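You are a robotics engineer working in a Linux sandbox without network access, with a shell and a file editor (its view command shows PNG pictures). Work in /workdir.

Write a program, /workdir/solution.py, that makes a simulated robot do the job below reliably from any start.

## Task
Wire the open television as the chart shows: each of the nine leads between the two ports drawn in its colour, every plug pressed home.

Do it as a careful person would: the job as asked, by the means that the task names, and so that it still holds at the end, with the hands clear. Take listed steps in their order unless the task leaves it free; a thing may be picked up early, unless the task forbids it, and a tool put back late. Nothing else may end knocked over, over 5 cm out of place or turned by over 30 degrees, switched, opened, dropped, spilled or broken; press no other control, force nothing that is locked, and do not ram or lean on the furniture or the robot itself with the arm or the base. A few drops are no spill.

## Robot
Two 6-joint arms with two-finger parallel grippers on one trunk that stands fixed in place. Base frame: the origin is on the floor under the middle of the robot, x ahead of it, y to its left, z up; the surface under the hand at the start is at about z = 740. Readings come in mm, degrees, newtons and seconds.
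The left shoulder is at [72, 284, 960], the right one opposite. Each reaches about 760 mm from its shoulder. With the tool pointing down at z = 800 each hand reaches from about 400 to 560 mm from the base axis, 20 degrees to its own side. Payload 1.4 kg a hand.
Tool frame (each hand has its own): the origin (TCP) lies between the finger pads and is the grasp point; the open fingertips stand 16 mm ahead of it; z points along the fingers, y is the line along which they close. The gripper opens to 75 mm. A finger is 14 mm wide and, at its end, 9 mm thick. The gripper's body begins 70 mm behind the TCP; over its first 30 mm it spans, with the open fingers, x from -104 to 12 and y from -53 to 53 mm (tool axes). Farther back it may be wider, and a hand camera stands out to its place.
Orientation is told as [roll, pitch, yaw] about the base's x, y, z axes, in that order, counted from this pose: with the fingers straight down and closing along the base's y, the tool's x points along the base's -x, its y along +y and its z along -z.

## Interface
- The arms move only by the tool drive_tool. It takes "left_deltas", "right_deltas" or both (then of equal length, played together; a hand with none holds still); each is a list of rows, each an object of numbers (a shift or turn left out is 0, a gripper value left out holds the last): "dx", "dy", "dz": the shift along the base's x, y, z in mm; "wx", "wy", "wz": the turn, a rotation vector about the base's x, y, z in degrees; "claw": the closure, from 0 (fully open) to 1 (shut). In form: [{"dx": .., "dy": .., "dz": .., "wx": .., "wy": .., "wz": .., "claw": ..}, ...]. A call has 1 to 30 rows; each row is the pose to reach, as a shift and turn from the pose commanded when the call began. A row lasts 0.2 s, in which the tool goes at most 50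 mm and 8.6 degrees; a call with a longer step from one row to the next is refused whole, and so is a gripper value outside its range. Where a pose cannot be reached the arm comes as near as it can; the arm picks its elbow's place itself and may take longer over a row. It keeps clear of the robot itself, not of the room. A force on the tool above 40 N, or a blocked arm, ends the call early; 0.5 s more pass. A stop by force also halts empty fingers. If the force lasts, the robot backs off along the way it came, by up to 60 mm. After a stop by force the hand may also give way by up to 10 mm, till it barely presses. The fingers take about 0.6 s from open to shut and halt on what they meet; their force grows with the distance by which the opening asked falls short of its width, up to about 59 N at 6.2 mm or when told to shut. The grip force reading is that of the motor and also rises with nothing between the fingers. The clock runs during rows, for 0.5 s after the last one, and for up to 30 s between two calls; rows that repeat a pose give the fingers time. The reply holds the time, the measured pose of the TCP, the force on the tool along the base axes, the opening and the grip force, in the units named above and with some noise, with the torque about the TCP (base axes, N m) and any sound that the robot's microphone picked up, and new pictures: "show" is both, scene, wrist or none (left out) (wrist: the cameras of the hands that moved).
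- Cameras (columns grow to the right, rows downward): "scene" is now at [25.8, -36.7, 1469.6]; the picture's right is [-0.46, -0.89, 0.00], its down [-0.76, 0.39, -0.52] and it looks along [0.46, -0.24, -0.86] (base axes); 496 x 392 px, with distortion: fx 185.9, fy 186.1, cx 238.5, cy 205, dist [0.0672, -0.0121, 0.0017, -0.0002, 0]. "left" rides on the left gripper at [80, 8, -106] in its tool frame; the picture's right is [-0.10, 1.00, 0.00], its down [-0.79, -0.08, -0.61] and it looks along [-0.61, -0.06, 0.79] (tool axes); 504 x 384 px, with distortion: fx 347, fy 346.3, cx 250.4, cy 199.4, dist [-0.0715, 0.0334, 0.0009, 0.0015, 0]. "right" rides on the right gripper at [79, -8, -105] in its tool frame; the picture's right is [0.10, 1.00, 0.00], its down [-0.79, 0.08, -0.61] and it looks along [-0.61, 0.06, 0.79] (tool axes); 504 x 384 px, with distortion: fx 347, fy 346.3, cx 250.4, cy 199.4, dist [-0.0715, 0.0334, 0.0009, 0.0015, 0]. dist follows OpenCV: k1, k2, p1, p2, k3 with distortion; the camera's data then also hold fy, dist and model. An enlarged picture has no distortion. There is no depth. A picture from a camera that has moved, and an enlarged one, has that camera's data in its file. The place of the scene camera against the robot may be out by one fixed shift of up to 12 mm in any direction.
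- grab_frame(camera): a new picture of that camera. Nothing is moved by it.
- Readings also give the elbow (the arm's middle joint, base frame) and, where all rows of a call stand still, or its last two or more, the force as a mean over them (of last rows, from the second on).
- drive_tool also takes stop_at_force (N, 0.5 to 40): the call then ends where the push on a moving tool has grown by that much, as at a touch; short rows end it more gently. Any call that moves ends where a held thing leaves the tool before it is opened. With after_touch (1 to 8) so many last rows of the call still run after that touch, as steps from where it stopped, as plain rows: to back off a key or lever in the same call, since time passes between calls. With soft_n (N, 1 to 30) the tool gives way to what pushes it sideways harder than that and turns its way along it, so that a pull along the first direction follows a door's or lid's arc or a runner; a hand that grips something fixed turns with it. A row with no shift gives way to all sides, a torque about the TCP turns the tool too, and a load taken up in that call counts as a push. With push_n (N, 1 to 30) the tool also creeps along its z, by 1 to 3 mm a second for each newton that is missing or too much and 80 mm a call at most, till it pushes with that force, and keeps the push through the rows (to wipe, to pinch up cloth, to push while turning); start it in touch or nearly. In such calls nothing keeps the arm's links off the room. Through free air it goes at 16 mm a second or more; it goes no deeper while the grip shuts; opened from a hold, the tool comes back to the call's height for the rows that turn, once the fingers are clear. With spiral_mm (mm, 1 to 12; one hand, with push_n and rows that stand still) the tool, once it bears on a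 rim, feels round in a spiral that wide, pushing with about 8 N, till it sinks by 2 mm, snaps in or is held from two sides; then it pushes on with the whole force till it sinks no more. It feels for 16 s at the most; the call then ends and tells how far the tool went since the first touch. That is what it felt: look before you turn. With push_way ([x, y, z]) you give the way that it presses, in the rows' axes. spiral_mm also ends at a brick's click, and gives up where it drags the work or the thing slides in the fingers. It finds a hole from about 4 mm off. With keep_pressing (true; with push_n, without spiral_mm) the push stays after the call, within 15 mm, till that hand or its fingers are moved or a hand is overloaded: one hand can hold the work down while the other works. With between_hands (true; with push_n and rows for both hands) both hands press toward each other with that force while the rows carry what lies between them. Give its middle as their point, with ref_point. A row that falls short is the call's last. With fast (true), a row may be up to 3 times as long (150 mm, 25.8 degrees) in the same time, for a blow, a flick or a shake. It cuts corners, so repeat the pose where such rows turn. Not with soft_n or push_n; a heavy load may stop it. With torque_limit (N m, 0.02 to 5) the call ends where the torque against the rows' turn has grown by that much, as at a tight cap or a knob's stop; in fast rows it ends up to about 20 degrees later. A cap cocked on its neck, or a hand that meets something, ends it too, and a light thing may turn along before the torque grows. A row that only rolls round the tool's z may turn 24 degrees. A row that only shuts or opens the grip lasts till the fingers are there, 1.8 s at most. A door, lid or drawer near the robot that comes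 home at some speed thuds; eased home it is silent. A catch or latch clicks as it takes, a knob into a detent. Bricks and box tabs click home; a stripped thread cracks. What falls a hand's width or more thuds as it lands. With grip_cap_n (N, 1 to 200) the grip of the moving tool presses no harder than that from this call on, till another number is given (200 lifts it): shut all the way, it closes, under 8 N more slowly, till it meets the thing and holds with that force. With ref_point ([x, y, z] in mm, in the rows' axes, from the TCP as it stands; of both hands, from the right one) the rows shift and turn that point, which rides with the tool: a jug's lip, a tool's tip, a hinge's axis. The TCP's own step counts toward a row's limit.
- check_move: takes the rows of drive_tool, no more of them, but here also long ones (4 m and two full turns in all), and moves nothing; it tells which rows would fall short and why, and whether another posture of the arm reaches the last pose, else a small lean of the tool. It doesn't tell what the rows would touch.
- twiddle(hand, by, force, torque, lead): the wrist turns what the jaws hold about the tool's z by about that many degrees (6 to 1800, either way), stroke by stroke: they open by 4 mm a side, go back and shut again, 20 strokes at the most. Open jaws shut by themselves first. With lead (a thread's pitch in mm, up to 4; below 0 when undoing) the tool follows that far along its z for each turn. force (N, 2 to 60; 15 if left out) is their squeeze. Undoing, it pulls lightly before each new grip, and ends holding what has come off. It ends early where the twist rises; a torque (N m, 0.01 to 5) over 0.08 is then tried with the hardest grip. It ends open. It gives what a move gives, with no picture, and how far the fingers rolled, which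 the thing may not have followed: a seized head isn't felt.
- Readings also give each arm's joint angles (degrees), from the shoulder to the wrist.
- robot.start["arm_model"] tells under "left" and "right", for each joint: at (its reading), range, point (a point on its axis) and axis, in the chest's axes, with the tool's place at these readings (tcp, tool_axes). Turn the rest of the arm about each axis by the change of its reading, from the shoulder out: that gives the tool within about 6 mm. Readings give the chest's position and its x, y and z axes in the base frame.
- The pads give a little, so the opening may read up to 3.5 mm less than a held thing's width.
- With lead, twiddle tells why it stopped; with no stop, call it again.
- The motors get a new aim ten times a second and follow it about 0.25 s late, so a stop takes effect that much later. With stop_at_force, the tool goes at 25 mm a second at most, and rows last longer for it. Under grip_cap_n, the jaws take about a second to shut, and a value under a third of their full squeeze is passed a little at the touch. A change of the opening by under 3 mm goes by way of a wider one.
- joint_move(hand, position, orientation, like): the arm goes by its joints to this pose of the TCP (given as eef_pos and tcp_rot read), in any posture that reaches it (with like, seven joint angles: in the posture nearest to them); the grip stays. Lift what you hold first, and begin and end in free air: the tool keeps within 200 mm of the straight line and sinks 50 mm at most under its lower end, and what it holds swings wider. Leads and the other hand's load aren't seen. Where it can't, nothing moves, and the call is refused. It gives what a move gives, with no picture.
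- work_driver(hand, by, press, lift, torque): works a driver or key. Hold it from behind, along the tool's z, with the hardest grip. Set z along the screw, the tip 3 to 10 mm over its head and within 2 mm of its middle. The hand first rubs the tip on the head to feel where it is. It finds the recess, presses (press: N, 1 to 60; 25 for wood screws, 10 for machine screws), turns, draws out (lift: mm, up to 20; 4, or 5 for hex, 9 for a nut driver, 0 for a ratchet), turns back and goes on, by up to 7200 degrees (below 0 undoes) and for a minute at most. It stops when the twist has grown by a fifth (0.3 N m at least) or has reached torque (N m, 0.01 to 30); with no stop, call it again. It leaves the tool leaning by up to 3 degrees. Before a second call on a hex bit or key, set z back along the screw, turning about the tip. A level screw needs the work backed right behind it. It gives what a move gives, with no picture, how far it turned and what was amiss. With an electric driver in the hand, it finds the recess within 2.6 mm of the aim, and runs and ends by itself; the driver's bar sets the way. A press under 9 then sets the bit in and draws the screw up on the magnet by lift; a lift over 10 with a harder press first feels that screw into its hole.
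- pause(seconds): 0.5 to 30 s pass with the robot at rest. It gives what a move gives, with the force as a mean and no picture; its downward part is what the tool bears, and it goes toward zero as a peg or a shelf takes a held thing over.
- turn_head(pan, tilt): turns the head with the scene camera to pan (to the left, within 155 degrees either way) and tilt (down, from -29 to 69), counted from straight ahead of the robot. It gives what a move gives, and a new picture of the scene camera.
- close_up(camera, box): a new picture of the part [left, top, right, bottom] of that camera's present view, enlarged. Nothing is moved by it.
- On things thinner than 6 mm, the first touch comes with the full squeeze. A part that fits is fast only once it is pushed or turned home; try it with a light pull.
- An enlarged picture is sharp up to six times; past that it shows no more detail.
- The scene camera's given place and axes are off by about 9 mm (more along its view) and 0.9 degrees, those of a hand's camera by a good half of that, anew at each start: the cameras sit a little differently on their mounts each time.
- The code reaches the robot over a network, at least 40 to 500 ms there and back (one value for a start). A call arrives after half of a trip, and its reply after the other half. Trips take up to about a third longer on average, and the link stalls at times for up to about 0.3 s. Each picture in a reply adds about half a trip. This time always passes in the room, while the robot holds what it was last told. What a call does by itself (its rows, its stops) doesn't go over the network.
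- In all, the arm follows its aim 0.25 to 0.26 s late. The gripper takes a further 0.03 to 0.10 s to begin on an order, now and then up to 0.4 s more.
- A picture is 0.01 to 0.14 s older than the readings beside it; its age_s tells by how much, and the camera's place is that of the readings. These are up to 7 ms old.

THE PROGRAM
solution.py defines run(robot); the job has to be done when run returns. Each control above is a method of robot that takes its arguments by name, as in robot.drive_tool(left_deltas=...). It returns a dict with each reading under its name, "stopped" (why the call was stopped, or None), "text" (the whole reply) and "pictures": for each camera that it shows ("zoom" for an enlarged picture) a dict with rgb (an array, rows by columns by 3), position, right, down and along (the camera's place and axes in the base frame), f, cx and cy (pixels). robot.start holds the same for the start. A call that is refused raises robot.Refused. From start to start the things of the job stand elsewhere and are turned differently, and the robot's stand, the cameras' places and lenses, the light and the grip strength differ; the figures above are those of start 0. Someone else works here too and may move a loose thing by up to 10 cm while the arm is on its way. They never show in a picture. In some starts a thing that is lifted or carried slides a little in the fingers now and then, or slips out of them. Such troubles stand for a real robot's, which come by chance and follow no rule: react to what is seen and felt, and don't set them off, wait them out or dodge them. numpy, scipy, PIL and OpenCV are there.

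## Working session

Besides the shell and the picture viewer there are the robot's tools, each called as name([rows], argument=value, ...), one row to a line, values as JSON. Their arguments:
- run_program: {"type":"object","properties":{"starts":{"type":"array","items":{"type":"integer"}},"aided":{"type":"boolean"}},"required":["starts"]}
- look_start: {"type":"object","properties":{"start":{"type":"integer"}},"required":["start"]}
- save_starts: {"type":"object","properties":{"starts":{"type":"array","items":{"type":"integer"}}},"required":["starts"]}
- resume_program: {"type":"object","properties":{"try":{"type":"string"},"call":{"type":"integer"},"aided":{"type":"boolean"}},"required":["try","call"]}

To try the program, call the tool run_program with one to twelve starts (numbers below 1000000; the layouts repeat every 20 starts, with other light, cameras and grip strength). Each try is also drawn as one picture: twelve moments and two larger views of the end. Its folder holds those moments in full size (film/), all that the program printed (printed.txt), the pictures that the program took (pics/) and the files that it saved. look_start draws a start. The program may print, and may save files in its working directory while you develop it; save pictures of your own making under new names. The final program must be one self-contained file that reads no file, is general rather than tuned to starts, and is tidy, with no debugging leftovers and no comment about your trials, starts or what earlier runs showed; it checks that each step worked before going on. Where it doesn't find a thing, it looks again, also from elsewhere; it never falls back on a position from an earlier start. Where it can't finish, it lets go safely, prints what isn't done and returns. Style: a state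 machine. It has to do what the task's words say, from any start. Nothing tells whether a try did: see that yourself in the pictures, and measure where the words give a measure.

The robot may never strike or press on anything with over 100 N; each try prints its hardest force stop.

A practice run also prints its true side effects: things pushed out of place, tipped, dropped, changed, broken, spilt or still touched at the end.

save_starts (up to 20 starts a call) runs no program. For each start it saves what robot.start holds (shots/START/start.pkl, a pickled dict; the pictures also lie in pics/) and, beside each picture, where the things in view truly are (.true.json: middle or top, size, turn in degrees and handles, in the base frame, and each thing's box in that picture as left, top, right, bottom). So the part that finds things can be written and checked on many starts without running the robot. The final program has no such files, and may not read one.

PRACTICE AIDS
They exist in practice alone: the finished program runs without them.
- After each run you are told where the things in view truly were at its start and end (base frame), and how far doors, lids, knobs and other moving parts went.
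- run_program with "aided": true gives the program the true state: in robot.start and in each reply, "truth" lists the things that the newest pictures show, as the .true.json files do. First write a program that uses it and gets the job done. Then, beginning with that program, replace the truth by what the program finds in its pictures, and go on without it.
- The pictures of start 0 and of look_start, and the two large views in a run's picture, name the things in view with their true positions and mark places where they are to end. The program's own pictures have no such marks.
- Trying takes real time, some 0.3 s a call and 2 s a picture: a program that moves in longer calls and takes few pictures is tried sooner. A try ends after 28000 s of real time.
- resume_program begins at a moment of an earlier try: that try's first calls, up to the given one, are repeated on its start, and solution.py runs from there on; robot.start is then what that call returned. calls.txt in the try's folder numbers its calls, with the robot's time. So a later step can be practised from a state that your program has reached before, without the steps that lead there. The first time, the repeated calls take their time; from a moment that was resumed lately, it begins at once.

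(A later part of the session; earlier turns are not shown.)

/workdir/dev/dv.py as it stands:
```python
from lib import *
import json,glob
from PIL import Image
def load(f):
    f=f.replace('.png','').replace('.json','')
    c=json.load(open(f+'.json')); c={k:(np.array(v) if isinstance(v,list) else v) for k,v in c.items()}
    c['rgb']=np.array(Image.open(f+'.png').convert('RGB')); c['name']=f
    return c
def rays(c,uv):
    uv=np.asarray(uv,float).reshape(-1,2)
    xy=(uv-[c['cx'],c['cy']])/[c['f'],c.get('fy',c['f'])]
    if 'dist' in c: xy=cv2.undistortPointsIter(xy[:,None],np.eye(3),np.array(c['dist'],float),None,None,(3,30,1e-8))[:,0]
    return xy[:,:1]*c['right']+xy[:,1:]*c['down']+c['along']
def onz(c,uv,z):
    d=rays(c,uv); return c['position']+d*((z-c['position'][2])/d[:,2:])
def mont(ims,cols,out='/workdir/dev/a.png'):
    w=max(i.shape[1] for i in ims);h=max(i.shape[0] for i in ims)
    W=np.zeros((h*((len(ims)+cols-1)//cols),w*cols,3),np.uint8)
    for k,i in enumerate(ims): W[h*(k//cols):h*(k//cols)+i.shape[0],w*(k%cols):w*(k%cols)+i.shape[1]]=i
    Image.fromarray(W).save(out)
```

```bash
cd /workdir/dev; cat p6_work.py ecommon.py etools.py
```

```text
# ---------------------------------------------------------------- handling a plug

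PAD = np.array([0.0, 0.0, 12.0])  # where between the fingers a plug is held
TIP_CORNERS = lattice([-7.3, 7.3], [0], [FINGERTIP])
LEANS = np.arange(-40, 31, 5)  # above 0 the fingers point toward the speakers' edge


def grasp_pose(plug, lean, facing, floor):
    """The tool's pose for taking a plug by its sides, with the tongue toward the camera's side (facing 1) or away (-1)."""
    R = rz(heading(-facing * plug[:3, 2])) @ ry(lean) @ DOWN
    T = pose(apply(plug, [0, 0, -PIVOT]) - R @ PAD, R)
    return pose([0, 0, max(floor - apply(T, TIP_CORNERS)[:, 2].min(), 0)]) @ T


def upright(held, tip):
    """The tool's pose that holds the plug straight down with its tip at a point."""
    return pose(tip, DOWN) @ inv(held)


def leans_at(arm, socket):
    """The leans with which an arm can work at a socket."""
    def fits(lean):
        return all(arm.room(pose(mouth(socket) + p, ry(lean) @ DOWN) @ pose(-PAD)) > 1 for p in ([-10, 0, 7], [10, 0, 7], [0, 0, 40]))
    return np.array([lean for lean in LEANS if fits(lean)])


def wall_gap(tilt, height):
    """How far from a socket's middle a plug's pivot is, at this height, when the tilted plug touches the socket's wall."""
    along = np.linspace(0, 20, 81)
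    half = np.interp(along, [0, 1.35, 7.5, 8.3], [1.47, 2.32, 2.32, 4.5])
    s, c = np.sin(np.radians(tilt)), np.cos(np.radians(tilt))
    ahead, level = half * c + (PIVOT - along) * s, height + half * s - (PIVOT - along) * c
    return 6.5 + ahead[level <= max(level.min(), -0.7)].max()


def turn_at_wall(arm, held, socket, leans, angle):
    """Turns a lightly held plug between the fingers to an angle, by pressing its tongue against a socket's wall.

    The arm gives way much, so each step is watched. Gives the plug's pose in the hand as the steps suggest it.
    """
    pivot, side = pivot_of(held), np.sign(angle_of(held) - angle)
    lean = np.clip(side * 35 - angle_of(held), leans.min(), leans.max())
    last_lean = np.clip(side * 18 - angle, leans.min(), leans.max())
    if side * (last_lean - lean) < 0:
        lean = last_lean
    tilt, end = side * (angle_of(held) + lean), max(side * (angle + last_lean), -10)

    def height(tilt):
        return min(PIVOT * np.cos(np.radians(tilt)) - 7, 8.5)

    def before(gap, up):
        spot = [side * (wall_gap(tilt, height(tilt)) + gap), 0, height(tilt) + up]
        return pose(mouth(socket) + spot, ry(lean) @ DOWN) @ pose(-pivot)

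    arm.move(before(6, 25), before(6, 14))
    arm.sight_set(held)
    arm.settle(before(6, 11), 3, 1)
    arm.move(before(6, 1), before(-2, 0), pace=5)
    for _ in range(14):
        if not arm.sight_set(held, near=True):
            break
        x, y, z = apply(arm.tool(), pivot) - mouth(socket)
        tilts = np.arange(tilt, -30, -1)
        tilt = tilts[np.argmax([wall_gap(t, z) <= side * x for t in tilts[:-1]] + [True])]
        left = side * x - wall_gap(end, z)
        trace(arm, f"x {x:.1f} y {y:.1f} z {z:.1f} lean {lean:.0f} tilt {side * tilt:.0f} left {left:.1f}")
        spin = np.clip(last_lean - lean, -16, 16) if tilt < 30 else 0
        if left < 0.9 and abs(last_lean - lean) < 1:
            break
        ahead = np.clip(0.8 * left, -2, 0 if spin else 4)
        arm.shove([-side * ahead, -0.5 * y, 0.6 * (height(min(tilt, 35)) - z)], [0, spin, 0], pivot)
        lean += spin
    here = arm.tool()
    arm.move(pose([side * 7, 0, 1]) @ here, pose([side * 7, 0, 20]) @ here, pace=7)
    return held_pose(pivot, side * tilt - np.degrees(np.arctan2(-here[0, 2], -here[2, 2])))


def view_held(arm, held):
    """An enlarged picture of the held plug, with the tool's pose."""
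    pic = arm.look(apply(arm.tool() @ pose(pivot_of(held), ry(-35)), lattice([-17, 22], [-14, 14], [0])))
    return pic, pic.T @ inv(arm.mount)


def sight_slot(arm, held, socket):
    """Corrects the readings by an enlarged picture of the slot under the held plug. Tells whether it was seen."""
    pic = arm.look(mouth(socket) + lattice([-12, 12], [-13, 13], [0]))
    for part in plug_parts(SOCKETS[socket, 2]):
        pic.hide(apply(arm.tool() @ held, part), 5)
    ray = unit(mouth(socket) - pic.eye)
    frame = pose(mouth(socket), np.column_stack([unit(np.cross([0, 1, 0], ray)), unit(np.cross(ray, np.cross([0, 1, 0], ray))), ray]))
    edges = slot_edges(SOCKETS[[socket]], 0.5)
    edges = np.c_[apply(inv(frame), edges[:, :3]), edges[:, 3:6] @ frame[:3, :3], edges[:, 6:9] @ frame[:3, :3], edges[:, 9:]]
    shifts = lattice(span(5, 0.25), span(5, 0.25), [0]) @ frame[:3, :3].T
    start = pose(shifts[score_shifts(pic, frame, edges, shifts, 6, 1.0).argmax()]) @ frame
    T, share, _ = fit_edges(pic, start, edges, (3, 3, 0, 0, 0, 0), (8, 5, 4), floor=0.1)
    log("   slot", (frame[:3, 3] - T[:3, 3]).round(2), round(share, 2))
    if share > 0.5:
        arm.correct(frame @ inv(T))
    return share > 0.5


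def tip_of(arm, held):
    return apply(arm.tool() @ held, [0, 0, 0])


def wiggle(arm, poses, strength=1.4):
    """Goes slowly through the poses, shaking the joints so that their friction doesn't lead the tool astray."""
    track = [arm.as_read(T) for T in poses]
    return arm.follow([arm.shaken(T, strength * (-1) ** k) for k, T in enumerate(track)] + track[-1:])

import pickle
def setup(robot):
    rig=Rig(robot);L,R=rig.arms['left'],rig.arms['right']
    L.move(pose([300,250,1000],DOWN),pose([100,580,1000],DOWN))
    rig.call('turn_head',pan=-5,tilt=62)
    pic=rig.picture('scene')
    T,share,d=locate_set(pic,pose([270,-20,788]),reach=120,yaws=span(12,3),spread=(20,20,10,1,1,5))
    log('set',show(T),share);rig.base=inv(T)
    return rig,L,R
_call=Rig.call
def call(self,control,**k):
    self.calls=getattr(self,'calls',0)+1
    self.last=_call(self,control,**k);return self.last
Rig.call=call
def trs(rig,col): return [(t['centre'],t['yaw'],t['tilt']) for t in rig.last.get('truth',[]) if t['name']==col+' plug']
def held_truth(arm,col):
    ts=trs(arm.rig,col);p=arm.read()[:3,3]
    return min(ts,key=lambda t:norm(t[0]-p)) if ts else None
def true_plug(rig,things,col,i=0):
    t=sorted([t for t in things if t['name']==col+' plug'],key=lambda t:t['centre'][0])[i];a=rz(t['yaw'])@[0,-1 if i==0 else 1,0]
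    return rig.base@pose(np.array(t['centre'])+12*a,rz(heading(-a))@ry(-90))
DATA=[]
def zoomhand(arm,col,w,tag='',H=None):
    pic=arm.look(apply(arm.tool(),lattice([-20,16],[-16,16],[0,38])))
    t=held_truth(arm,col)
    DATA.append(dict(n=arm.rig.calls,tag=tag,col=col,w=w,H=H,mount=arm.mount,tool=arm.tool(),base=arm.rig.base,truth=t,opening=float(arm.get('grip_width')),rgb=pic.rgb,f=pic.f,c=pic.c))
    pickle.dump(DATA,open('data.pkl','wb'));log('   zoom',arm.rig.calls,tag,t)
    return t
def pick(arm,P,col,w,lean=25,force=2,u=5,side=0,flip=False):
    def grasp(P):
        a=unit(P[:3,2]*[1,1,0]);R=rz(heading(a if flip else -a))@ry(-lean if flip else lean)@DOWN
        return pose(apply(P,[0,side,-15.5])-u*a-[0,0,4.5],R)@pose([-7.3 if flip else 7.3,0,-FINGERTIP])
    arm.move(pose([0,0,110])@grasp(P),pose([0,0,50])@grasp(P),opening=w+8)
    for h,reach in ((50,30),(18,6)):
        pic=arm.look(apply(P,lattice([0],[-reach-12,reach+12],[-24-reach,reach])))
        G=[pose(P[:3,3],rz(a)@P[:3,:3]) for a in (-6,0,6)]
        P,sh,d=fit_plug(pic,G,lattice(span(reach,1.5),span(reach,1.5),[-8,0,8] if h>20 else [0]),col,w,(10,10,10,3,3,3))
        log('plug',P[:3,3],heading(P[:3,2]),round(sh,2))
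        arm.settle(pose([0,0,18 if h>20 else 10])@grasp(P),2)
    arm.move(pose([0,0,-5])@grasp(P),pace=5)
    for k in range(3):
        assert arm.grip(0,force)>5
        if arm.get('grip_force')<4: break
        arm.grip(w+5)
    T=arm.tool();low=apply(T,lattice([-7.3,7.3],[0],[16]))[:,2].min()
    a=unit(P[:3,2]*[1,1,0]);c=apply(P,[0,0,-12]);log('floor by touch',low,'by sight',c[2]-4.5);c[2]=low+4.5
    H=inv(T)@pose(c+12*a,rz(heading(-a))@ry(-90))
    al=np.degrees(np.arctan2(H[0,2],H[2,2]));H=pose(H[:3,3]*[1,0,1],ry(al));log('H',show(H))
    zoomhand(arm,col,w,'picked',H)
    arm.move(pose([0,0,40])@T)
    return H
def alpha(H): return np.degrees(np.arctan2(H[0,2],H[2,2]))
RP=16.5
def turned(H,a):
    c=apply(H,[0,0,-RP]);return pose(c,ry(a))@pose([0,0,RP])
def pivot(arm,H,col,w,S,lean,end=0,force=2,ztip=-6.5,zoom=False):
    Rm=ry(lean)@DOWN;c=apply(H,[0,0,-RP]);th=alpha(H)+lean;s=np.sign(th-end)
    def centre(t):
        t=np.radians(s*t);return S+[s*(6.5+2.5*np.cos(t)+(RP-1)*np.sin(t)),0,ztip+RP*np.cos(t)]
    def at(p): return pose(p-Rm@c,Rm)
    arm.move(at(centre(th)+[4*s,0,35]));arm.sight_set(H)
    arm.settle(at(centre(th)+[4*s,0,0]),1.2)
    ts=np.linspace(th,end,30);arc=np.array([centre(t) for t in ts]);lead=6
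    now=th
    for k in range(12):
        nxt=end if abs(now-end)<14 else now-14*s
        arm.move(at(centre(nxt)-[lead*s,0,0]),pace=2.5)
        p=apply(arm.tool(),c);new=ts[np.argmin(abs(arc[:,0]-p[0]))]
        t=zoomhand(arm,col,w,'pivot') if zoom else held_truth(arm,col)
        log('     piv',round(nxt),'lead',round(lead,1),'geom',round(new),p-centre(new),'true',t and t[2])
        if abs(new-end)<5: break
        lead+=np.clip(0.7*s*(p[0]-centre(nxt)[0]),0,4) if abs(now-new)<9 else 0
        now=new
    T=arm.tool();arm.move(pose([4*s,0,2])@T,pose([4*s,0,16])@T,pace=8);arm.grip(0,200)
    return turned(H,new-lean)
def insert(arm,H,S,gap=3):
    G=pose(S,DOWN)@inv(H);assert arm.room(G)>0
    arm.move(pose([0,0,12])@G);arm.sight_set(H)
    arm.settle(pose([0,0,gap])@G,0.8,4)
    tr=[arm.shaken(arm.as_read(pose([0,0,gap-0.7*(k+1)])@G),1.4*(-1)**k) for k in range(28)]
    t=arm.follow(tr+[arm.as_read(pose([0,0,gap-19.6])@G)])
    log('  tip',apply(arm.tool()@H,[0,0,0])-S,'snap' in t)
    return G,t
TRAYS={0:(388,-165),2:(391,-218),3:(382,-165),4:(350,-215),5:(407,-176),7:(346,-215),9:(338,-165),11:(401,-225),12:(393,-123),13:(340,-167),14:(336,-171),17:(334,-169),18:(347,-130),19:(338,-115)}
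ORDER='yellow blue brown green white pink purple red orange'.split()
def layout(things):
    t=[t for t in things if t['name']=='yellow lead'][0]
    return min(TRAYS,key=lambda k:norm(np.array(TRAYS[k])-t['centre'][:2])),t
def tray_plug(rig,things,col,far):
    t=[t for t in things if t['name']=='yellow plug'][0];y=layout(things)[1];R=rz(t['yaw']+90)
    c=np.array(y['centre'])+R@[113*(1 if far else -1),-35*ORDER.index(col),2];a=R@[1 if far else -1,0,0]
    return rig.base@pose(c+12*a,rz(heading(-a))@ry(-90))
def alpha_true(arm,col,expect):
    t=held_truth(arm,col)
    if t is None: return expect,None
    z=(inv(arm.rig.base)@arm.tool())[:3,2];lean=np.degrees(np.arctan2(-arm.tool()[0,2],-arm.tool()[2,2]))
    return min([t[2]-lean,-t[2]-lean],key=lambda a:abs(a-expect)),t
def keep(arm,pic,tool,col,w,H,tag,al,t):
    DATA.append(dict(n=arm.rig.calls,tag=tag,col=col,w=w,H=H,mount=arm.mount,tool=tool,base=arm.rig.base,truth=t,alpha=al,opening=float(arm.get('grip_width')),rgb=pic.rgb,f=pic.f,c=pic.c))
    pickle.dump(DATA,open('data.pkl','wb'))
def check(arm,H,col,w,tag,expect):
    pic,tool=view_held(arm,H);al,t=alpha_true(arm,col,expect);keep(arm,pic,tool,col,w,H,tag,al,t)
    E,sc=measure_held([(pic,tool)],H,np.arange(-20,90,.5),2,col,w)
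    log('   held',arm.rig.calls,tag,'true %.0f est %.0f'%(al,angle_of(E)),round(sc,2),t)
    return al,(pic,tool)
def grab(arm,P,col,w,lean,facing,side=0,fit=True,caps=(1.5,)):
    floor=top_of(FLOORS,P[:3,3])
    G=lambda P:grasp_pose(P@pose([0,side,0]),lean,facing,P[2,3]-4.5 if floor<-40 else floor)
    log('grab room',arm.room(G(P)))
    arm.move(pose([0,0,120])@G(P),pose([0,0,50])@G(P),opening=w+8)
    for h,reach in ((50,30),(18,6)):
        pic=arm.look(apply(P,lattice([0],[-reach-12,reach+12],[-24-reach,reach])))
        if fit:
            Gs=[pose(P[:3,3],rz(a)@P[:3,:3]) for a in (-6,0,6)]
            P,sh,d=fit_plug(pic,Gs,lattice(span(reach,1.5),span(reach,1.5),[-8,0,8] if h>20 else [0]),col,w,(10,10,10,3,3,3))
            log('plug',P[:3,3],heading(P[:3,2]),round(sh,2))
        else:
            DATA.append(dict(n=arm.rig.calls,tag='lying',col=col,w=w,P=P,T=pic.T,rgb=pic.rgb,f=pic.f,c=pic.c,mask=pic.mask));arm.sight_set()
        arm.settle(pose([0,0,18 if h>20 else 10])@G(P),2,2)
    flat=abs(P[2,2])<0.2
    arm.move(pose([0,0,-5 if flat else -1])@G(P),pace=5)
    for cap in caps:
        arm.grip(w+8);t=arm.rig.reply['clock']
        for k in range(4):
            light=float(arm.grip(0,cap))
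            if light<w+0.6: break
        log('GRIP',cap,k,round(arm.rig.reply['clock']-t,1),light,arm.get('grip_force'))
    assert light>5
    H=inv(arm.tool())@P;al=angle_of(H)
    if flat:
        T=arm.tool();low=apply(T,TIP_CORNERS)[:,2].min();c=apply(P,[0,0,-PIVOT]);log('floor by touch',low,'by sight',c[2]-4.5);c[2]=low+4.5
        H=held_pose(apply(inv(T),c)*[1,0,1],al)
    else: H=held_pose(pivot_of(H)*[1,0,1],al)
    log('H',pivot_of(H),al)
    check(arm,H,col,w,'picked',al)
    return H,light
```

```bash
cd /workdir/dev; cat e22lib.py e25.py; cat mk.sh lg.sh v.sh all.py
```

```text
def tr(arm,col,txt):
    t=held_truth(arm,col);P('     T',txt,'true',t and ([int(v) for v in t[0]],t[2]),'F',arm.get('force'),'g',arm.get('grip_force'))
def touch_down(arm,goal,beyond=12):
    """Lowers the hand to a pose, or on by so many mm, till something bears it; then eases off."""
    top=arm.corrected(arm.aim)[2,3]-goal[2,3]
    for depth in range(3,beyond+1,3):
        wiggle(arm,[pose([0,0,z])@goal for z in np.linspace(top,-depth,int((top+depth)/2.5)+2)[1:]],1.0)
        top,borne=-depth,arm.read()[2,3]-arm.aim[2,3]
        log('   borne',depth,borne)
        if borne>2.2:
            wiggle(arm,[pose([0,0,borne-depth])@goal]*3,1.0);return True
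    return False
def grab2(arm,P,col,w,lean,facing,side=0):
    G=lambda P:grasp_pose(P@pose([0,side,0]),lean,facing,P[2,3]-4.5)
    arm.move(pose([0,0,120])@G(P),pose([0,0,50])@G(P),opening=60)
    for h,reach in ((50,30),(18,6)):
        pic=arm.look(apply(P,lattice([0],[-reach-12,reach+12],[-24-reach,reach])))
        Gs=[pose(P[:3,3],rz(a)@P[:3,:3]) for a in (-6,0,6)]
        P,sh,d=fit_plug(pic,Gs,lattice(span(reach,1.5),span(reach,1.5),[-8,0,8] if h>20 else [0]),col,w,(10,10,10,3,3,3))
        P=pose(P[:3,3],rz(heading(-P[:3,2]))@ry(-90))
        log('plug',P[:3,3],heading(P[:3,2]),round(sh,2))
        arm.settle(pose([0,0,18 if h>20 else 10])@G(P),2,2,opening=w+9)
    touch_down(arm,G(P));T=arm.tool()
    for k in range(4):
        light=float(arm.grip(0,1.5))
        if arm.get('grip_force')<9 or k==3: break
        arm.grip(w+8)
    log('GRIP',k,light,arm.get('grip_force'))
    if light<5: return None
    al=angle_of(inv(T)@P);low=apply(T,TIP_CORNERS)[:,2].min();c=apply(P,[0,0,-PIVOT]);log('floor by touch',low,'by sight',c[2]-4.5);c[2]=low+4.5
    H=held_pose(apply(inv(T),c)*[1,0,1],al);log('H',pivot_of(H),al)
    check(arm,H,col,w,'picked',al)
    return H
def lay2(arm,H,tip,sock,facing,last):
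    S=mouth(sock);u=unit((tip-S)*[1,1,0]);lean=-facing*10
    def at(p,yaw,lean=lean): return pose(p,rz(yaw)@ry(lean)@DOWN)@pose(-pivot_of(H))
    T=arm.tool();back=unit(-(T@H)[:3,2]*[1,1,0]);yaw=wrap(heading(facing*u));p=apply(T,pivot_of(H));y0=wrap(heading(facing*back))
    goals=[pose([0,0,25])@T,at(p+back*30+[0,0,110],y0),at((p+back*80)*[1,1,0]+[0,0,195],y0),at(tip*[1,1,0]-75*u+[0,0,195],yaw)]
    goals=[arm.eased(G) for G in goals];log('lay room',[round(arm.room(G)) for G in goals]);arm.move(*goals,pace=25)
    D=norm((tip-S)[:2])
    goals=[at(tip+[0,0,h]-u*r,yaw) for r,h in ((80,180),(115,160),(min(D+10,150),125),(D+5,85))]+[at(S+[0,0,40],0,last)]
    goals=[arm.eased(G) for G in goals];log('lay room',[round(arm.room(G)) for G in goals]);arm.move(*goals,pace=15)
def snap_pic(arm,col,w,H,tag):
    pic=arm.look(apply(arm.tool()@pose(pivot_of(H),ry(-35)),lattice([-20,24],[-16,16],[0])));keep(arm,pic,arm.tool(),col,w,H,tag,(held_truth(arm,col) or [0,0,0])[2],None)
def in_slot(arm,H,col,w,sock,lean):
    S=mouth(sock);side=np.sign(angle_of(H)+lean);pivot=pivot_of(H)
    at=lambda tip:pose(S+tip,ry(lean)@DOWN)@pose(-H[:3,3])
    arm.move(at([0,0,22]));arm.sight_set(H)
    arm.settle(at([0,0,8]),1.5,2);arm.sight_set(H,near=True)
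    arm.settle(at([0,0,3]),1,2);arm.sight_set(H,near=True)
    tr(arm,col,f'hover {tip_of(arm,H)-S} tilt {angle_of(H)+lean:.0f}');snap_pic(arm,col,w,H,'hover')
    way=[[side*1.0,0,z] for z in (2,1,0,-1,-2,-3)]+[[side*x,y,-4.5] for x,y in ((0.5,1.5),(0,3),(-.5,1.5),(-1,0),(-1.5,-1.5),(-2,-3),(-2.5,-1.5),(-3,0),(-4,0),(-5,0),(-6,0),(-7,0))]
    t=wiggle(arm,[at(p) for p in way])
    for k in range(10):
        arm.sight_set(H,near=True);p=apply(arm.tool(),pivot)-S;lead=apply(arm.corrected(arm.aim),pivot)-S-p
        tr(arm,col,f'pivot {p} lead {lead}')
        if k in (0,3): snap_pic(arm,col,w,H,'push')
        if side*p[0]<1 or p[2]<6: break
        aim=arm.corrected(arm.aim);step=np.array([-side*min(5,side*p[0]+1),-0.3*lead[1],np.clip(-5-lead[2],-1.5,1.5)])
        t+=wiggle(arm,[pose(step*k/4)@aim for k in range(1,5)])
    aim=arm.corrected(arm.aim);goal=pose([-p[0]-lead[0],-lead[1],0])
    t+=wiggle(arm,[pose(goal[:3,3]*k/8)@aim for k in range(1,9)]+[goal@aim]*4)
    arm.sight_set(H,near=True);p=apply(arm.tool(),pivot)-S
    tr(arm,col,f'relaxed {p} snap {"snap" in t}');snap_pic(arm,col,w,H,'relax')
    if norm(p[:2])>5 or 'snap' in t: return 'snap' in t
    arm.grip(0,200);aim=arm.corrected(arm.aim)
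    for k in range(3):
        t=wiggle(arm,[pose([0,0,-7*k-7*j/5])@aim for j in range(1,6)],2)
        tr(arm,col,f'press {k} {apply(arm.tool(),pivot)-S} snap {"snap" in t}')
        if 'snap' in t: break
    return 'snap' in t
def let_go(arm,w):
    T=arm.tool();wiggle(arm,[pose([0,0,-1])@T]*4);arm.grip(w+14,200);T=arm.tool();arm.move(T@pose([0,0,-25]),arm.eased(pose([0,0,90])@T@pose([0,0,-25])),pace=20)
def lean_of(T): return np.degrees(np.arctan2(-T[0,2],-T[2,2]))
def pad_for(lean): return np.array([np.clip(-lean/13,-3.5,3.5),0,12.5])
def grasp_pose(plug, lean, facing, floor):
    R = rz(heading(-facing * plug[:3, 2])) @ ry(lean) @ DOWN
    T = pose(apply(plug, [0, 0, -PIVOT]) - R @ pad_for(lean), R)
    return pose([0, 0, max(floor - apply(T, TIP_CORNERS)[:, 2].min(), 0)]) @ T
def grab3(arm,P,col,w,lean,facing):
    G=lambda P:grasp_pose(P,lean,facing,P[2,3]-4.5)
    arm.move(arm.eased(pose([0,0,120])@G(P)),pose([0,0,50])@G(P),opening=60)
    for h,reach in ((50,30),(18,6)):
        pic=arm.look(apply(P,lattice([0],[-reach-12,reach+12],[-24-reach,reach])))
        DATA.append(dict(n=arm.rig.calls,tag='lying',col=col,w=w,P=P,T=pic.T,rgb=pic.rgb,f=pic.f,c=pic.c,mask=pic.mask))
        Gs=[pose(P[:3,3],rz(a)@P[:3,:3]) for a in (-6,0,6)]
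        P,sh,d=fit_plug(pic,Gs,lattice(span(reach,1.5),span(reach,1.5),[-8,0,8] if h>20 else [0]),col,w,(10,10,10,3,3,3))
        P=pose(P[:3,3],rz(heading(-P[:3,2]))@ry(-90));DATA[-1]['fit']=P
        log('plug',P[:3,3],heading(P[:3,2]),round(sh,2))
        arm.settle(pose([0,0,18 if h>20 else 10])@G(P),2,2,opening=w+9)
    wiggle(arm,[pose([0,0,z])@G(P) for z in (7,4,2,0,-2,-4,-5,-5)],1.0)
    borne=arm.read()[2,3]-arm.aim[2,3];log('borne',borne,arm.get('force'))
    wiggle(arm,[pose([0,0,max(borne-1,0)-5])@G(P)]*4,1.0)
    for k in range(4):
        light=float(arm.grip(0,1.5))
        if arm.get('grip_force')<9 or k==3: break
        arm.grip(w+8)
    log('GRIP',k,light,arm.get('grip_force'))
    if light<5: return None
    T=arm.tool();H=inv(T)@P;log('H by sight',pivot_of(H),angle_of(H))
    return held_pose(pad_for(lean),angle_of(H))
def views(arm,H,col,w,sock,lean,tag):
    S=mouth(sock);box=None
    for k,off in enumerate(([0,0,42],[-8,14,36],[6,-10,30])):
        G=pose(S+off+[0,0,0],ry(lean)@DOWN)@pose(-PAD);arm.move(G)
        if k==0: arm.sight_set(H)
        arm.camera.T=arm.tool()@arm.mount
        if box is None: box=box_round(arm.camera,apply(arm.tool()@pose(PAD,ry(-35)),lattice([-19,23],[-15,15],[0])))
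        pic=arm.rig.picture(arm.name,box)
        if k==0:
            al,t=alpha_true(arm,col,angle_of(H));keep(arm,pic,arm.tool(),col,w,H,tag,al,t);DATA[-1]['more']=[];DATA[-1]['grip']=float(arm.get('grip_force'))
        else: DATA[-1]['more'].append(pic.rgb)
    log('   VIEW',arm.rig.calls,tag,'alpha %.0f'%al,t)
    return al
def arc_height(tilt): return -10+max(17.5*np.cos(np.radians(tilt))+1.47*np.sin(np.radians(tilt)),16.15*np.cos(np.radians(tilt))+2.32*np.sin(np.radians(tilt)))
def wall(arm,H,col,sock,lean,end):
    S=mouth(sock);pivot=pivot_of(H);side=np.sign(angle_of(H)+lean);tilt=abs(angle_of(H)+lean)
    gap=lambda t:wall_gap(t,arc_height(t))
    at=lambda x,z:pose(S+[side*x,0,z],ry(lean)@DOWN)@pose(-pivot)
    x=gap(tilt)+4
    arm.move(at(x,arc_height(tilt)+22));arm.settle(at(x,arc_height(tilt)+14),3,1);arm.sight_set(H,near=True)
    arm.settle(at(x,arc_height(tilt)+12),1.5,1)
    z=arc_height(tilt);wiggle(arm,[at(x,z+d) for d in (9,6,3,1,0)]+[at(x-d,z) for d in (2,4,6,8)]);x-=8
    ts=np.arange(tilt,-10,-1.0);gs=np.array([gap(t) for t in ts])
    for step in range(14):
        arm.sight_set(H,near=True);p=apply(arm.tool(),pivot)-S;now=ts[np.argmin(abs(gs-side*p[0]))]
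        tr(arm,col,f'wall p {p} lead {side*p[0]-x:.1f} {z-p[2]:.1f} thought {now:.0f}')
        if side*p[0]<gap(end)+0.7 or side*p[0]-x>34: break
        z2=arc_height(max(now-10,end));d=np.clip(side*p[0]-gap(end),2,4)
        wiggle(arm,[at(x-d*k/4,z+(z2-z)*k/4) for k in range(1,5)]);x-=d;z=z2
    T=arm.tool();al,t=alpha_true(arm,col,side*now-lean_of(T));true=side*(al+lean_of(T))
    fix=np.array([side*wall_gap(max(true,0),p[2])-p[0],0,0]);H=held_pose(pivot+T[:3,:3].T@fix*[1,0,1],al)
    log('WALL',col,'from',round(side*tilt),'to',round(side*true),'lean',lean,'pivot',pivot,'->',pivot_of(H),'grip',arm.get('grip_force'))
    wiggle(arm,[at(x+(side*p[0]+4-x)*k/5,z) for k in range(1,6)]);arm.move(at(side*p[0]+5,z+20),pace=8)
    return H
def enter(arm,H,col,w,sock,lean):
    S=mouth(sock);tilt=angle_of(H)+lean;pivot=pivot_of(H)
    at=lambda tip:pose(S+tip,ry(lean)@DOWN)@pose(-H[:3,3])
    off=np.zeros(3)
    for tries,off in enumerate(([0,0,0],[1.5,.6,0],[-1.5,-.6,0],[3,0,0])):
        off=np.array(off,float)
        arm.move(at(off+[0,0,10]));arm.settle(at(off+[0,0,7]),2,1);arm.sight_set(H,near=True)
        arm.settle(at(off+[0,0,4]),0.8,2);arm.sight_set(H,near=True)
        e=(tip_of(arm,H)-S-off)*[1,1,0];off=off-e*0.8;top=apply(arm.corrected(arm.aim),H[:3,3])-S
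        tr(arm,col,f'hover {tip_of(arm,H)-S} tilt {tilt:.0f}')
        top[:2]-=e[:2]*.8
        t=wiggle(arm,[at(top-[0,0,z]) for z in np.arange(1,12)])
        arm.sight_set(H,near=True);tip=tip_of(arm,H)-S;tr(arm,col,f'down {tip}');snap_pic(arm,col,w,H,'down')
        push=-np.sign(tilt)*(17.5*abs(np.sin(np.radians(tilt)))+10)*(abs(tilt)>6)
        if push and tip[2]<-0.5:
            t+=wiggle(arm,[at(top+[push*k/8,0,-11]) for k in range(1,9)]);tr(arm,col,f'push {tip_of(arm,H)-S}')
            top[0]-=17.5*np.sin(np.radians(tilt))
            t+=wiggle(arm,[at(top+[0,0,-11])]*4);arm.sight_set(H,near=True);tip=tip_of(arm,H)-S;tr(arm,col,f'pushed {tip}')
        if tip[2]<-2.5 or 'snap' in t: break
        arm.move(at(top+[0,0,4]),pace=4);arm.sight_set(H,near=True)
        al,_=alpha_true(arm,col,angle_of(H));H=held_pose(pivot,al);tilt=al+lean
    else: return False
    if 'snap' not in t:
        arm.grip(0,200)
        for k in range(3):
            t=wiggle(arm,[at(top+[0,0,-11-7*k-7*j/5]) for j in range(1,6)],2)
            tr(arm,col,f'press {k} {tip_of(arm,H)-S} snap {"snap" in t}')
            if 'snap' in t: break
    log('ENTER',col,'tries',tries,'tilt',round(tilt),'snap' in t)
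    return 'snap' in t
def lay3(arm,H,sock,facing,phi,last):
    S=mouth(sock);u=rz(phi)@[facing,0,0];lean=-facing*10
    def at(p,yaw,lean=lean): return pose(p,rz(yaw)@ry(lean)@DOWN)@pose(-pivot_of(H))
    T=arm.tool();back=unit(-(T@H)[:3,2]*[1,1,0]);p=apply(T,pivot_of(H));y0=wrap(heading(facing*back))
    goals=[pose([0,0,25])@T,at(p+back*30+[0,0,110],y0),at((p+back*80)*[1,1,0]+[0,0,200],y0),at(S+110*u+[0,0,200],phi)]
    goals=[arm.eased(G) for G in goals];log('lay room',[round(arm.room(G)) for G in goals]);arm.move(*goals,pace=25)
    goals=[at(S+[0,0,h]+u*r,phi) for r,h in ((110,160),(75,120),(35,80))]+[at(S+[0,0,42],0,last)]
    goals=[arm.eased(G) for G in goals];log('lay room',[round(arm.room(G)) for G in goals]);arm.move(*goals,pace=15)
def run(robot):
    rig=Rig(robot);L,R=rig.arms['left'],rig.arms['right'];things=robot.start['truth']
    L.move(pose([300,250,1000],DOWN),pose([100,580,1000],DOWN));R.move(pose([100,-600,1000],DOWN))
    rig.call('turn_head',pan=-5,tilt=62);pic=rig.picture('scene')
    T,share,d=locate_set(pic,pose([270,-20,788]),reach=120,yaws=span(12,3),spread=(20,20,4,1,1,5));log('set',show(T),share);rig.base=inv(T)
    box=box_round(pic,apply(T,lattice([-90,400],[-180,400],[-20])))
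    def scene(tag):
        p=rig.picture('scene',box);DATA.append(dict(n=rig.calls,tag='scene',note=tag,rgb=p.rgb,f=p.f,c=p.c,T=rig.base@p.T,base=rig.base,truth=rig.last.get('truth')));pickle.dump(DATA,open('data.pkl','wb'))
    scene('empty')
    n=sorted(TRAYS).index(layout(things)[0])
    jobs=[('blue',13,-1),('white',9,(-1,1)[n%2]),('green',(4,0)[n//2%2],1),('yellow',5,1),('brown',(8,12)[n%2],(1,-1)[n%2])]
    for col,sock,facing in jobs:
        w=SOCKETS[sock,2];R.move(R.eased(pose([100,-150,180],DOWN)),R.eased(pose([80,-70,140],DOWN)));R.sight_set()
        H=grab3(R,tray_plug(rig,things,col,facing<0),col,w,18 if facing>0 else -45,facing)
        if H is None: log('MISSED');continue
        Ls=leans_at(R,sock);Ls=Ls[(Ls>=(-35 if SOCKETS[sock,0]>30 else -12))&(Ls<=15)]
        if not len(Ls): log('NO LEAN');R.grip(w+9);R.move(pose([0,0,80])@R.tool());continue
        first=Ls.min() if facing>0 else Ls.max()
        lay3(R,H,sock,facing,0,first);R.sight_set(H)
        log('JOB',col,sock,'leans',Ls.min(),Ls.max())
        if R.get('grip_width')<5: log('DROPPED');continue
        H=held_pose(pivot_of(H),views(R,H,col,w,sock,first,'carried'))
        for k in range(4):
            al=angle_of(H);best=np.clip(-al,Ls.min(),Ls.max())
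            if abs(al+best)<(8,20)[n%3==0] : break
            side=np.sign(al+best);lean=np.clip(side*45-al,Ls.min(),Ls.max());t0=abs(al+lean)
            H=wall(R,H,col,sock,lean,max(t0-(18,45)[k>0 or n%2],14))
            if R.get('grip_width')<5: break
            H=held_pose(pivot_of(H),views(R,H,col,w,sock,lean,'turned'))
        if R.get('grip_width')<5: log('DROPPED');continue
        ok=enter(R,H,col,w,sock,np.clip(-angle_of(H),Ls.min(),Ls.max()));let_go(R,w)
        tip=mouth(sock)+[facing*195,0,-20]
        R.move(R.eased(pose(tip*[1,1,0]+[-25 if facing>0 else 15,0,110],DOWN)),opening=70);R.sight_set()
        pic=R.look(tip+lattice([-50,50],[-50,50],[0]));keep(R,pic,R.tool(),col,w,H,'free',0,None);DATA[-1]['plugs']=trs(rig,col)
        R.move(R.eased(pose([60,-250,200],DOWN)),pose(apply(rig.base,[100,-600,1000]),DOWN));scene(col)
        log('RESULT',col,ok,[(apply(rig.base,c).round(),y,t) for c,y,t in trs(rig,col)])
#!/bin/bash
cd /workdir/dev; cat p[0-8]_*.py "$@" > ../solution.py; python -c "import ast;ast.parse(open('../solution.py').read())"
#!/bin/bash
# lg.sh run pattern maxchars starts...
r=$1;p=$2;m=$3;shift 3
for s in "$@"; do echo "== $s"; grep -E "$p" /workdir/runs/${r}_start$s/log.txt | sed 's/array//g;s/np.float64//g;s/np.True_/T/g' | sed -E 's/([0-9]\.[0-9]{2})[0-9]+/\1/g' | cut -c1-130 | tr -s ' ' | tr '\n' ';' | cut -c1-$m; echo; done
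#!/bin/bash
# v.sh run cols scale pics...
cd /workdir; d=$(ls -d runs/$1*); cols=$2; sc=$3; shift 3
python - $d $cols $sc "$@" <<'P'
import sys,glob
from PIL import Image,ImageDraw
d,cols,sc=sys.argv[1],int(sys.argv[2]),float(sys.argv[3]);al=sorted(glob.glob(d+'/pics/*.png'));fs=[]
for a in sys.argv[4:]:
    if a.startswith('t'): fs+=al[-int(a[1:]):]
    elif '-' in a: lo,hi=map(int,a.split('-'));fs+=[f for f in al if lo<=int(f.split('/')[-1].split('_')[0])<=hi]
    else: fs+=[f for f in al if int(f.split('/')[-1].split('_')[0])==int(a)]
w,h=int(504*sc),int(384*sc);W=Image.new('RGB',(w*cols,h*((len(fs)+cols-1)//cols)))
for i,f in enumerate(fs):
    im=Image.open(f).convert('RGB').resize((w,h),Image.LANCZOS);ImageDraw.Draw(im).text((3,3),f.split('/')[-1][:-4],fill='red');W.paste(im,(w*(i%cols),h*(i//cols)))
W.save('dev/a.png')
P
import glob,os
for _f in sorted(glob.glob(os.path.dirname(os.path.abspath(__file__))+'/p[0-8]_*.py')): exec(compile(open(_f).read(),_f,'exec'))
from dv import load,mont,pickle,rpy2R,json
np.set_printoptions(precision=2,suppress=True,linewidth=170)
def show(T): return np.r_[T[:3,3],turn_of(T[:3,:3])].round(2)
def dots(pic,P,k=1,col=(255,0,0),im=None):
    im=cv2.resize(pic.rgb,None,fx=k,fy=k,interpolation=cv2.INTER_CUBIC) if im is None else im
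    for u in pic.project(P): cv2.circle(im,tuple(((u+.5)*k*16-8).astype(int)),12,col,-1,cv2.LINE_AA,4)
    return im
```

```bash
cd /workdir/dev; ./lg.sh 035 'WALL|ENTER|JOB|GRIP|MISSED|DROPPED|NO LEAN' 1500 0 2 3 4 5 7 9 11
```

```text
== 0
GRIP 0 17.4 5.9;JOB blue 13 leans -35 -5;WALL blue from -49 to -24 lean -5.0 pivot [ 3.5 0. 12.5] -> [ 4.5 0. 12.5] grip 5.0;WALL blue from -45 to -23 lean -21.01 pivot [ 4.5 0. 12.5] -> [ 6.9 0. 11.8] grip 5.5;GRIP 0 17.9 1.5;JOB white 9 leans -35 -5;WALL white from -49 to -49 lean -5.0 pivot [ 3.5 0. 12.5] -> [ 8.7 0. 12.1] grip 1.3;WALL white from -51 to 58 lean -5.0 pivot [ 8.7 0. 12.1] -> [ 9.8 0. 12. ] grip 1.0;WALL white from 45 to 70 lean -18.14 pivot [ 9.8 0. 12. ] -> [ 0. 0. 15.1] grip 1.4;WALL white from 53 to -85 lean -35.0 pivot [ 0. 0. 15.1] -> [-0.4 0. 15.4] grip 1.5;ENTER white tries 0 tilt -55 False;GRIP 1 10.4 6.3;JOB green 4 leans -25 15;WALL green from 49 to -46 lean -25.0 pivot [-1.4 0. 12.5] -> [-1.2 0. 12.4] grip 6.0;ENTER green tries 0 tilt -9 False;GRIP 0 10.9 2.9;JOB yellow 5 leans -25 10;WALL yellow from 51 to 43 lean -25.0 pivot [-1.4 0. 12.5] -> [-3.5 0. 13.6] grip 2.7;WALL yellow from 45 to -17 lean -25.0 pivot [-3.5 0. 13.6] -> [-1.7 0. 12.6] grip 2.9;ENTER yellow tries 1 tilt 51 False;GRIP 0 13.6 6.3;JOB brown 8 leans -35 15;WALL brown from 45 to 19 lean -32.50 pivot [-1.4 0. 12.5] -> [-2.1 0. 13. ] grip 4.8;

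== 2
GRIP 0 17.8 3.5;JOB blue 13 leans -35 -15;WALL blue from -61 to -51 lean -15.0 pivot [ 3.5 0. 12.5] -> [ 3.7 0. 12.5] grip 3.5;WALL blue from -53 to 34 lean -15.0 pivot [ 3.7 0. 12.5] -> [11.7 0. 10.6] grip 4.2;WALL blue from 32 to -33 lean -15.0 pivot [11.7 0. 10.6] -> [-28.9 0. 16.6] grip 3.4;WALL blue from -39 to 53 lean -35.0 pivot [-28.9 0. 16.6] -> [-25.7 0. 14.3] grip 3.9;GRIP 0 18.3 1.8;JOB white 9 leans -35 -10;WALL white from 45 to -11 lean -25.95 pivot [-1.4 0. 12.5] -> [ 0.2 0. 11.6] grip 4.0;GRIP 0 11.1 0.9;JOB green 4 leans -35 15;WALL green from 45 to -20 lean -26.34 pivot [-1.4 0. 12.5] -> [ 0.3 0. 11.6] grip 1.0;ENTER green tries 0 tilt 0 False;GRIP 1 10.8 3.5;JOB yellow 5 leans -35 10;WALL yellow from 45 to 23 lean -27.24 pivot [-1.4 0. 12.5] -> [-4.5 0. 14.3] grip 3.8;WALL yellow from 45 to 14 lean -7.39 pivot [-4.5 0. 14.3] -> [-5. 0. 14.4] grip 3.1;ENTER yellow tries 2 tilt -15 False;GRIP 0 13.6 5.7;JOB brown 12 leans -35 -5;WALL brown from -51 to 51 lean -5.0 pivot [ 3.5 0. 12.5] -> [ 2.1 0. 12.6] grip 5.4;WALL brown from 45 to 60 lean -11.39 pivot [ 2.1 0. 12.6] -> [-7.3 0. 14.7] grip 4.6;WALL brown from 45 to -76 lean -28.13 pivot [-7.3 0. 14.7] -> [-7.6 0. 14.9] grip 4.1;WALL brown from -51 to -51 lean -5.0 pivot [-7.6 0. 14.9] -> [ 1.2 0. 14. ] grip 4.0;ENTER brown tries 0 tilt -51 False;

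== 3
GRIP 0 17.7 4.1;JOB blue 13 leans -35 -20;WALL blue from -63 to 62 lean -20.0 pivot [ 3.5 0. 12.5] -> [ 8.7 0. 10.6] grip 3.9;WALL blue from 50 to 77 lean -35.0 pivot [ 8.7 0. 10.6] -> [-1.2 0. 17.3] grip 3.8;WALL blue from 82 to 80 lean -35.0 pivot [-1.2 0. 17.3] -> [ 6.8 0. 10.5] grip 4.8;WALL blue from 79 to 90 lean -35.0 pivot [ 6.8 0. 10.5] -> [ 3.3 0. 13.5] grip 4.5;GRIP 3 0.0 11.0;MISSED;GRIP 0 10.7 4.2;JOB green 0 leans -10 15;WALL green from 63 to 56 lean -10.0 pivot [-1.4 0. 12.5] -> [-2.8 0. 12.8] grip 3.5;WALL green from 59 to -17 lean -10.0 pivot [-2.8 0. 12.8] -> [-4.4 0. 13.2] grip 4.8;ENTER green tries 0 tilt 0 False;GRIP 1 10.6 5.1;JOB yellow 5 leans -30 0;WALL yellow from 45 to 39 lean -27.55 pivot [-1.4 0. 12.5] -> [-3.5 0. 13.7] grip 5.1;WALL yellow from 45 to -16 lean -24.55 pivot [-3.5 0. 13.7] -> [-2.1 0. 13. ] grip 5.3;GRIP 0 13.1 3.6;JOB brown 8 leans -35 5;WALL brown from 45 to 26 lean -27.79 pivot [-1.4 0. 12.5] -> [-1.4 0. 12.5] grip 5.0;WALL brown from 45 to 20 lean -11.59 pivot [-1.4 0. 12.5] -> [-4.3 0. 13.3] grip 5.0;

== 4
GRIP 0 17.7 5.1;JOB blue 13 leans -35 5;WALL blue from -45 to 48 lean 1.24 pivot [ 3.5 0. 12.5] -> [ 6.7 0. 12.6] grip 3.2;WALL blue from 45 to -84 lean -10.15 pivot [ 6.7 0. 12.6] -> [ 7.7 0. 12.3] grip 3.3;WALL blue from -66 to -63 lean 5.0 pivot [ 7.7 0. 12.3] -> [ 6.7 0. 12.2] grip 4.0;WALL blue from -63 to 69 lean 5.0 pivot [ 6.7 0. 12.2] -> [ 6.8 0. 12.2] grip 2.9;ENTER blue tries 0 tilt 32 False;GRIP 3 0.0 29.1;MISSED;GRIP 1 0.0 0.0;MISSED;GRIP 0 0.8 0.0;MISSED;GRIP 2 0.0 0.1;MISSED;

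== 5
GRIP 0 17.9 6.3;JOB blue 13 leans -35 -25;WALL blue from -69 to -68 lean -25.0 pivot [ 3.5 0. 12.5] -> [ 5. 0. 11.8] grip 6.0;WALL blue from -69 to -61 lean -25.0 pivot [ 5. 0. 11.8] -> [ 2.7 0. 12.5] grip 5.7;WALL blue from -66 to -59 lean -25.0 pivot [ 2.7 0. 12.5] -> [9.9 0. 9.2] grip 4.1;WALL blue from -60 to -56 lean -25.0 pivot [9.9 0. 9.2] -> [18.8 0. 6. ] grip 3.9;

== 7
GRIP 0 17.4 6.5;JOB blue 13 leans -35 -5;WALL blue from -50 to -36 lean -5.0 pivot [ 3.5 0. 12.5] -> [ 4. 0. 12.5] grip 5.2;WALL blue from -45 to -30 lean -6.56 pivot [ 4. 0. 12.5] -> [ 5.1 0. 12.5] grip 4.6;WALL blue from -45 to -32 lean -14.89 pivot [ 5.1 0. 12.5] -> [ 5.6 0. 12.5] grip 5.0;WALL blue from -45 to -33 lean -20.40 pivot [ 5.6 0. 12.5] -> [ 6.8 0. 12.2] grip 5.1;ENTER blue tries 0 tilt -25 False;GRIP 0 17.6 6.0;JOB white 9 leans -35 0;WALL white from 45 to -2 lean -28.35 pivot [-1.4 0. 12.5] -> [-3. 0. 13.5] grip 5.1;GRIP 0 10.9 1.0;JOB green 4 leans -25 15;WALL green from 49 to 24 lean -25.0 pivot [-1.4 0. 12.5] -> [-3.2 0. 13.4] grip 1.5;WALL green from 45 to 23 lean -4.86 pivot [-3.2 0. 13.4] -> [-5.7 0. 13.7] grip 1.0;ENTER green tries 1 tilt 14 False;GRIP 1 10.6 6.3;JOB yellow 5 leans -25 15;WALL yellow from 48 to 25 lean -25.0 pivot [-1.4 0. 12.5] -> [-5.1 0. 14.5] grip 5.3;WALL yellow from 45 to 17 lean -7.23 pivot [-5.1 0. 14.5] -> [-5.8 0. 14.7] grip 4.4;GRIP 0 13.8 6.0;JOB brown 12 leans -35 0;WALL brown from -45 to 44 lean -0.78 pivot [ 3.5 0. 12.5] -> [ 4. 0. 12.5] grip 6.1;WALL brown from 45 to 45 lean -1.34 pivot [ 4. 0. 12.5] -> [-3.2 0. 12.7] grip 6.1;WALL brown from 45 to -47 lean -1.29 pivot [-3.2 0. 12.7] -> [-4.3 0. 12.8] grip 5.8;WALL brown from -45 to -45 lean -0.57 pivot [-4.3 0. 12.8] -> [ 2.9 0. 12.7] grip 6.1;ENTER brown tries 0 tilt -44 False;

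== 9
GRIP 0 0.1 0.0;MISSED;GRIP 0 0.0 0.0;MISSED;GRIP 0 10.9 1.8;JOB green 0 leans -10 15;WALL green from 61 to 60 lean -10.0 pivot [-1.4 0. 12.5] -> [-3.9 0. 13. ] grip 1.7;WALL green from 61 to 31 lean -10.0 pivot [-3.9 0. 13. ] -> [-8.3 0. 13.9] grip 1.9;WALL green from 45 to 18 lean 4.11 pivot [-8.3 0. 13.9] -> [-9.5 0. 13.8] grip 1.4;ENTER green tries 0 tilt 4 True;GRIP 1 10.5 5.2;JOB yellow 5 leans -20 15;WALL yellow from 52 to 49 lean -20.0 pivot [-1.4 0. 12.5] -> [-3.9 0. 13.5] grip 5.3;WALL yellow from 52 to -8 lean -20.0 pivot [-3.9 0. 13.5] -> [-4.8 0. 14. ] grip 4.5;GRIP 0 13.8 0.9;JOB brown 8 leans -25 15;WALL brown from 47 to 35 lean -25.0 pivot [-1.4 0. 12.5] -> [-2.9 0. 13.3] grip 1.2;WALL brown from 45 to 26 lean -16.40 pivot [-2.9 0. 13.3] -> [-5.6 0. 14.1] grip 0.9;

== 11
GRIP 0 17.5 4.4;JOB blue 13 leans -35 -15;WALL blue from -59 to -49 lean -15.0 pivot [ 3.5 0. 12.5] -> [ 3.4 0. 12.5] grip 3.7;WALL blue from -56 to 18 lean -15.0 pivot [ 3.4 0. 12.5] -> [ 4.5 0. 12.3] grip 4.4;ENTER blue tries 0 tilt 5 False;GRIP 0 17.8 1.5;JOB white 9 leans -35 -10;WALL white from 45 to -10 lean -28.43 pivot [-1.4 0. 12.5] -> [-2.4 0. 13.1] grip 1.8;ENTER white tries 0 tilt 0 False;GRIP 3 11.0 1.8;JOB green 0 leans -10 15;WALL green from 63 to 31 lean -10.0 pivot [-1.4 0. 12.5] -> [-6.2 0. 13.5] grip 1.7;WALL green from 45 to 25 lean 2.91 pivot [-6.2 0. 13.5] -> [-8.3 0. 13.5] grip 1.7;WALL green from 38 to 22 lean 15.0 pivot [-8.3 0. 13.5] -> [-10.6 0. 12.9] grip 1.3;ENTER green tries 1 tilt -2 True;GRIP 1 10.7 4.1;JOB yellow 5 leans -35 5;WALL yellow from 45 to -18 lean -27.32 pivot [-1.4 0. 12.5] -> [-0.7 0. 12.1] grip 4.3;GRIP 0 13.7 6.1;JOB brown 12 leans -35 -5;WALL brown from -49 to 47 lean -5.0 pivot [ 3.5 0. 12.5] -> [ 3.3 0. 12.5] grip 5.1;WALL brown from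 45 to 56 lean -10.73 pivot [ 3.3 0. 12.5] -> [-5.3 0. 14.4] grip 5.0;WALL brown from 45 to 68 lean -23.76 pivot [-5.3 0. 14.4] -> [-15.9 0. 19.3] grip 5.2;WALL brown from 57 to -80 lean -35.0 pivot [-15.9 0. 19.3] -> [-14.8 0. 18.5] grip 5.1;ENTER brown tries 0 tilt -49 False;
```

View /workdir/start0/pics/000_scene.png

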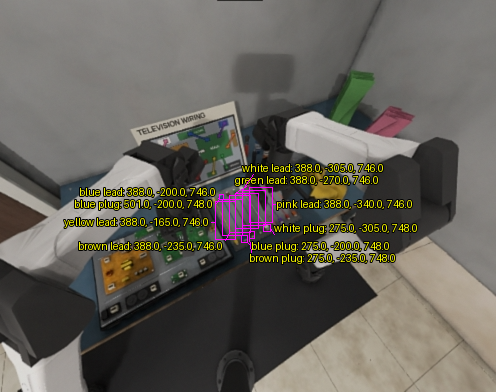

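```bash
cd /workdir/dev; cat reach.py; python - <<'E'
from all import *
r=pickle.load(open('reg.pkl','rb'));print(type(r),list(r.items())[:2] if isinstance(r,dict) else r[:2])
l=pickle.load(open('layouts.pkl','rb'));print(type(l),list(l.items())[:2] if isinstance(l,dict) else l[:2])
E
```

```text
from all import *
L=pickle.load(open('layouts.pkl','rb'))
def room(h,T): return min(joint_margin(h,T)-5,(clearance(h,T)-10)/2)
def rng(h,base,S):
    ok=[l for l in range(-40,31,5) if all(room(h,base@pose([S[0],S[1],z],ry(l)@DOWN)@pose([1.5,0,-12.3]))>0 for z in (9,35))]
    return f"{ok[0]:3d}:{ok[-1]:3d}" if ok else "   -   "
print('    ',' '.join(f"{int(x):3d},{int(y):3d}" for x,y,w in SOCKETS))
for k in (0,2,9,11,13,19,1,8,15,16):
    for h in ('right','left'): print(f"{k:2d}",h[0],' '.join(rng(h,L[k][0],S) for S in SOCKETS))
<class 'list'> [('../runs/003_start0/pics/000_left.png', array([[  0.18,   0.8 ,   0.57, -62.56],
       [  0.98,  -0.15,  -0.09,   3.75],
       [  0.01,   0.57,  -0.82, 289.43],
       [  0.  ,   0.  ,   0.  ,   1.  ]])), ('../runs/006_start0/pics/020_left.png', array([[  0.17,   0.8 ,   0.57, -29.66],
       [  0.99,  -0.14,  -0.09,  10.1 ],
       [  0.01,   0.58,  -0.81, 200.98],
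       [  0.  ,   0.  ,   0.  ,   1.  ]]))]
<class 'dict'> [(0, (array([[  1.  ,  -0.08,   0.  , 265.68],
       [  0.08,   1.  ,   0.  , -32.77],
       [  0.  ,   0.  ,   1.  , 789.  ],
       [  0.  ,   0.  ,   0.  ,   1.  ]]), array([[   1.,   -0.,    0.,  388.],
       [   0.,    1.,    0., -165.],
       [   0.,    0.,    1.,  746.],
       [   0.,    0.,    0.,    1.]]))), (1, (array([[  0.67,  -0.74,   0.  , 243.18],
       [  0.74,   0.67,   0.  , 259.62],
       [  0.  ,   0.  ,   1.  , 789.  ],
       [  0.  ,   0.  ,   0.  ,   1.  ]]), array([[  0.71,  -0.7 ,   0.  , 417.  ],
       [  0.7 ,   0.71,   0.  , 184.  ],
       [  0.  ,   0.  ,   1.  , 746.  ],
       [  0.  ,   0.  ,   0.  ,   1.  ]])))]
```

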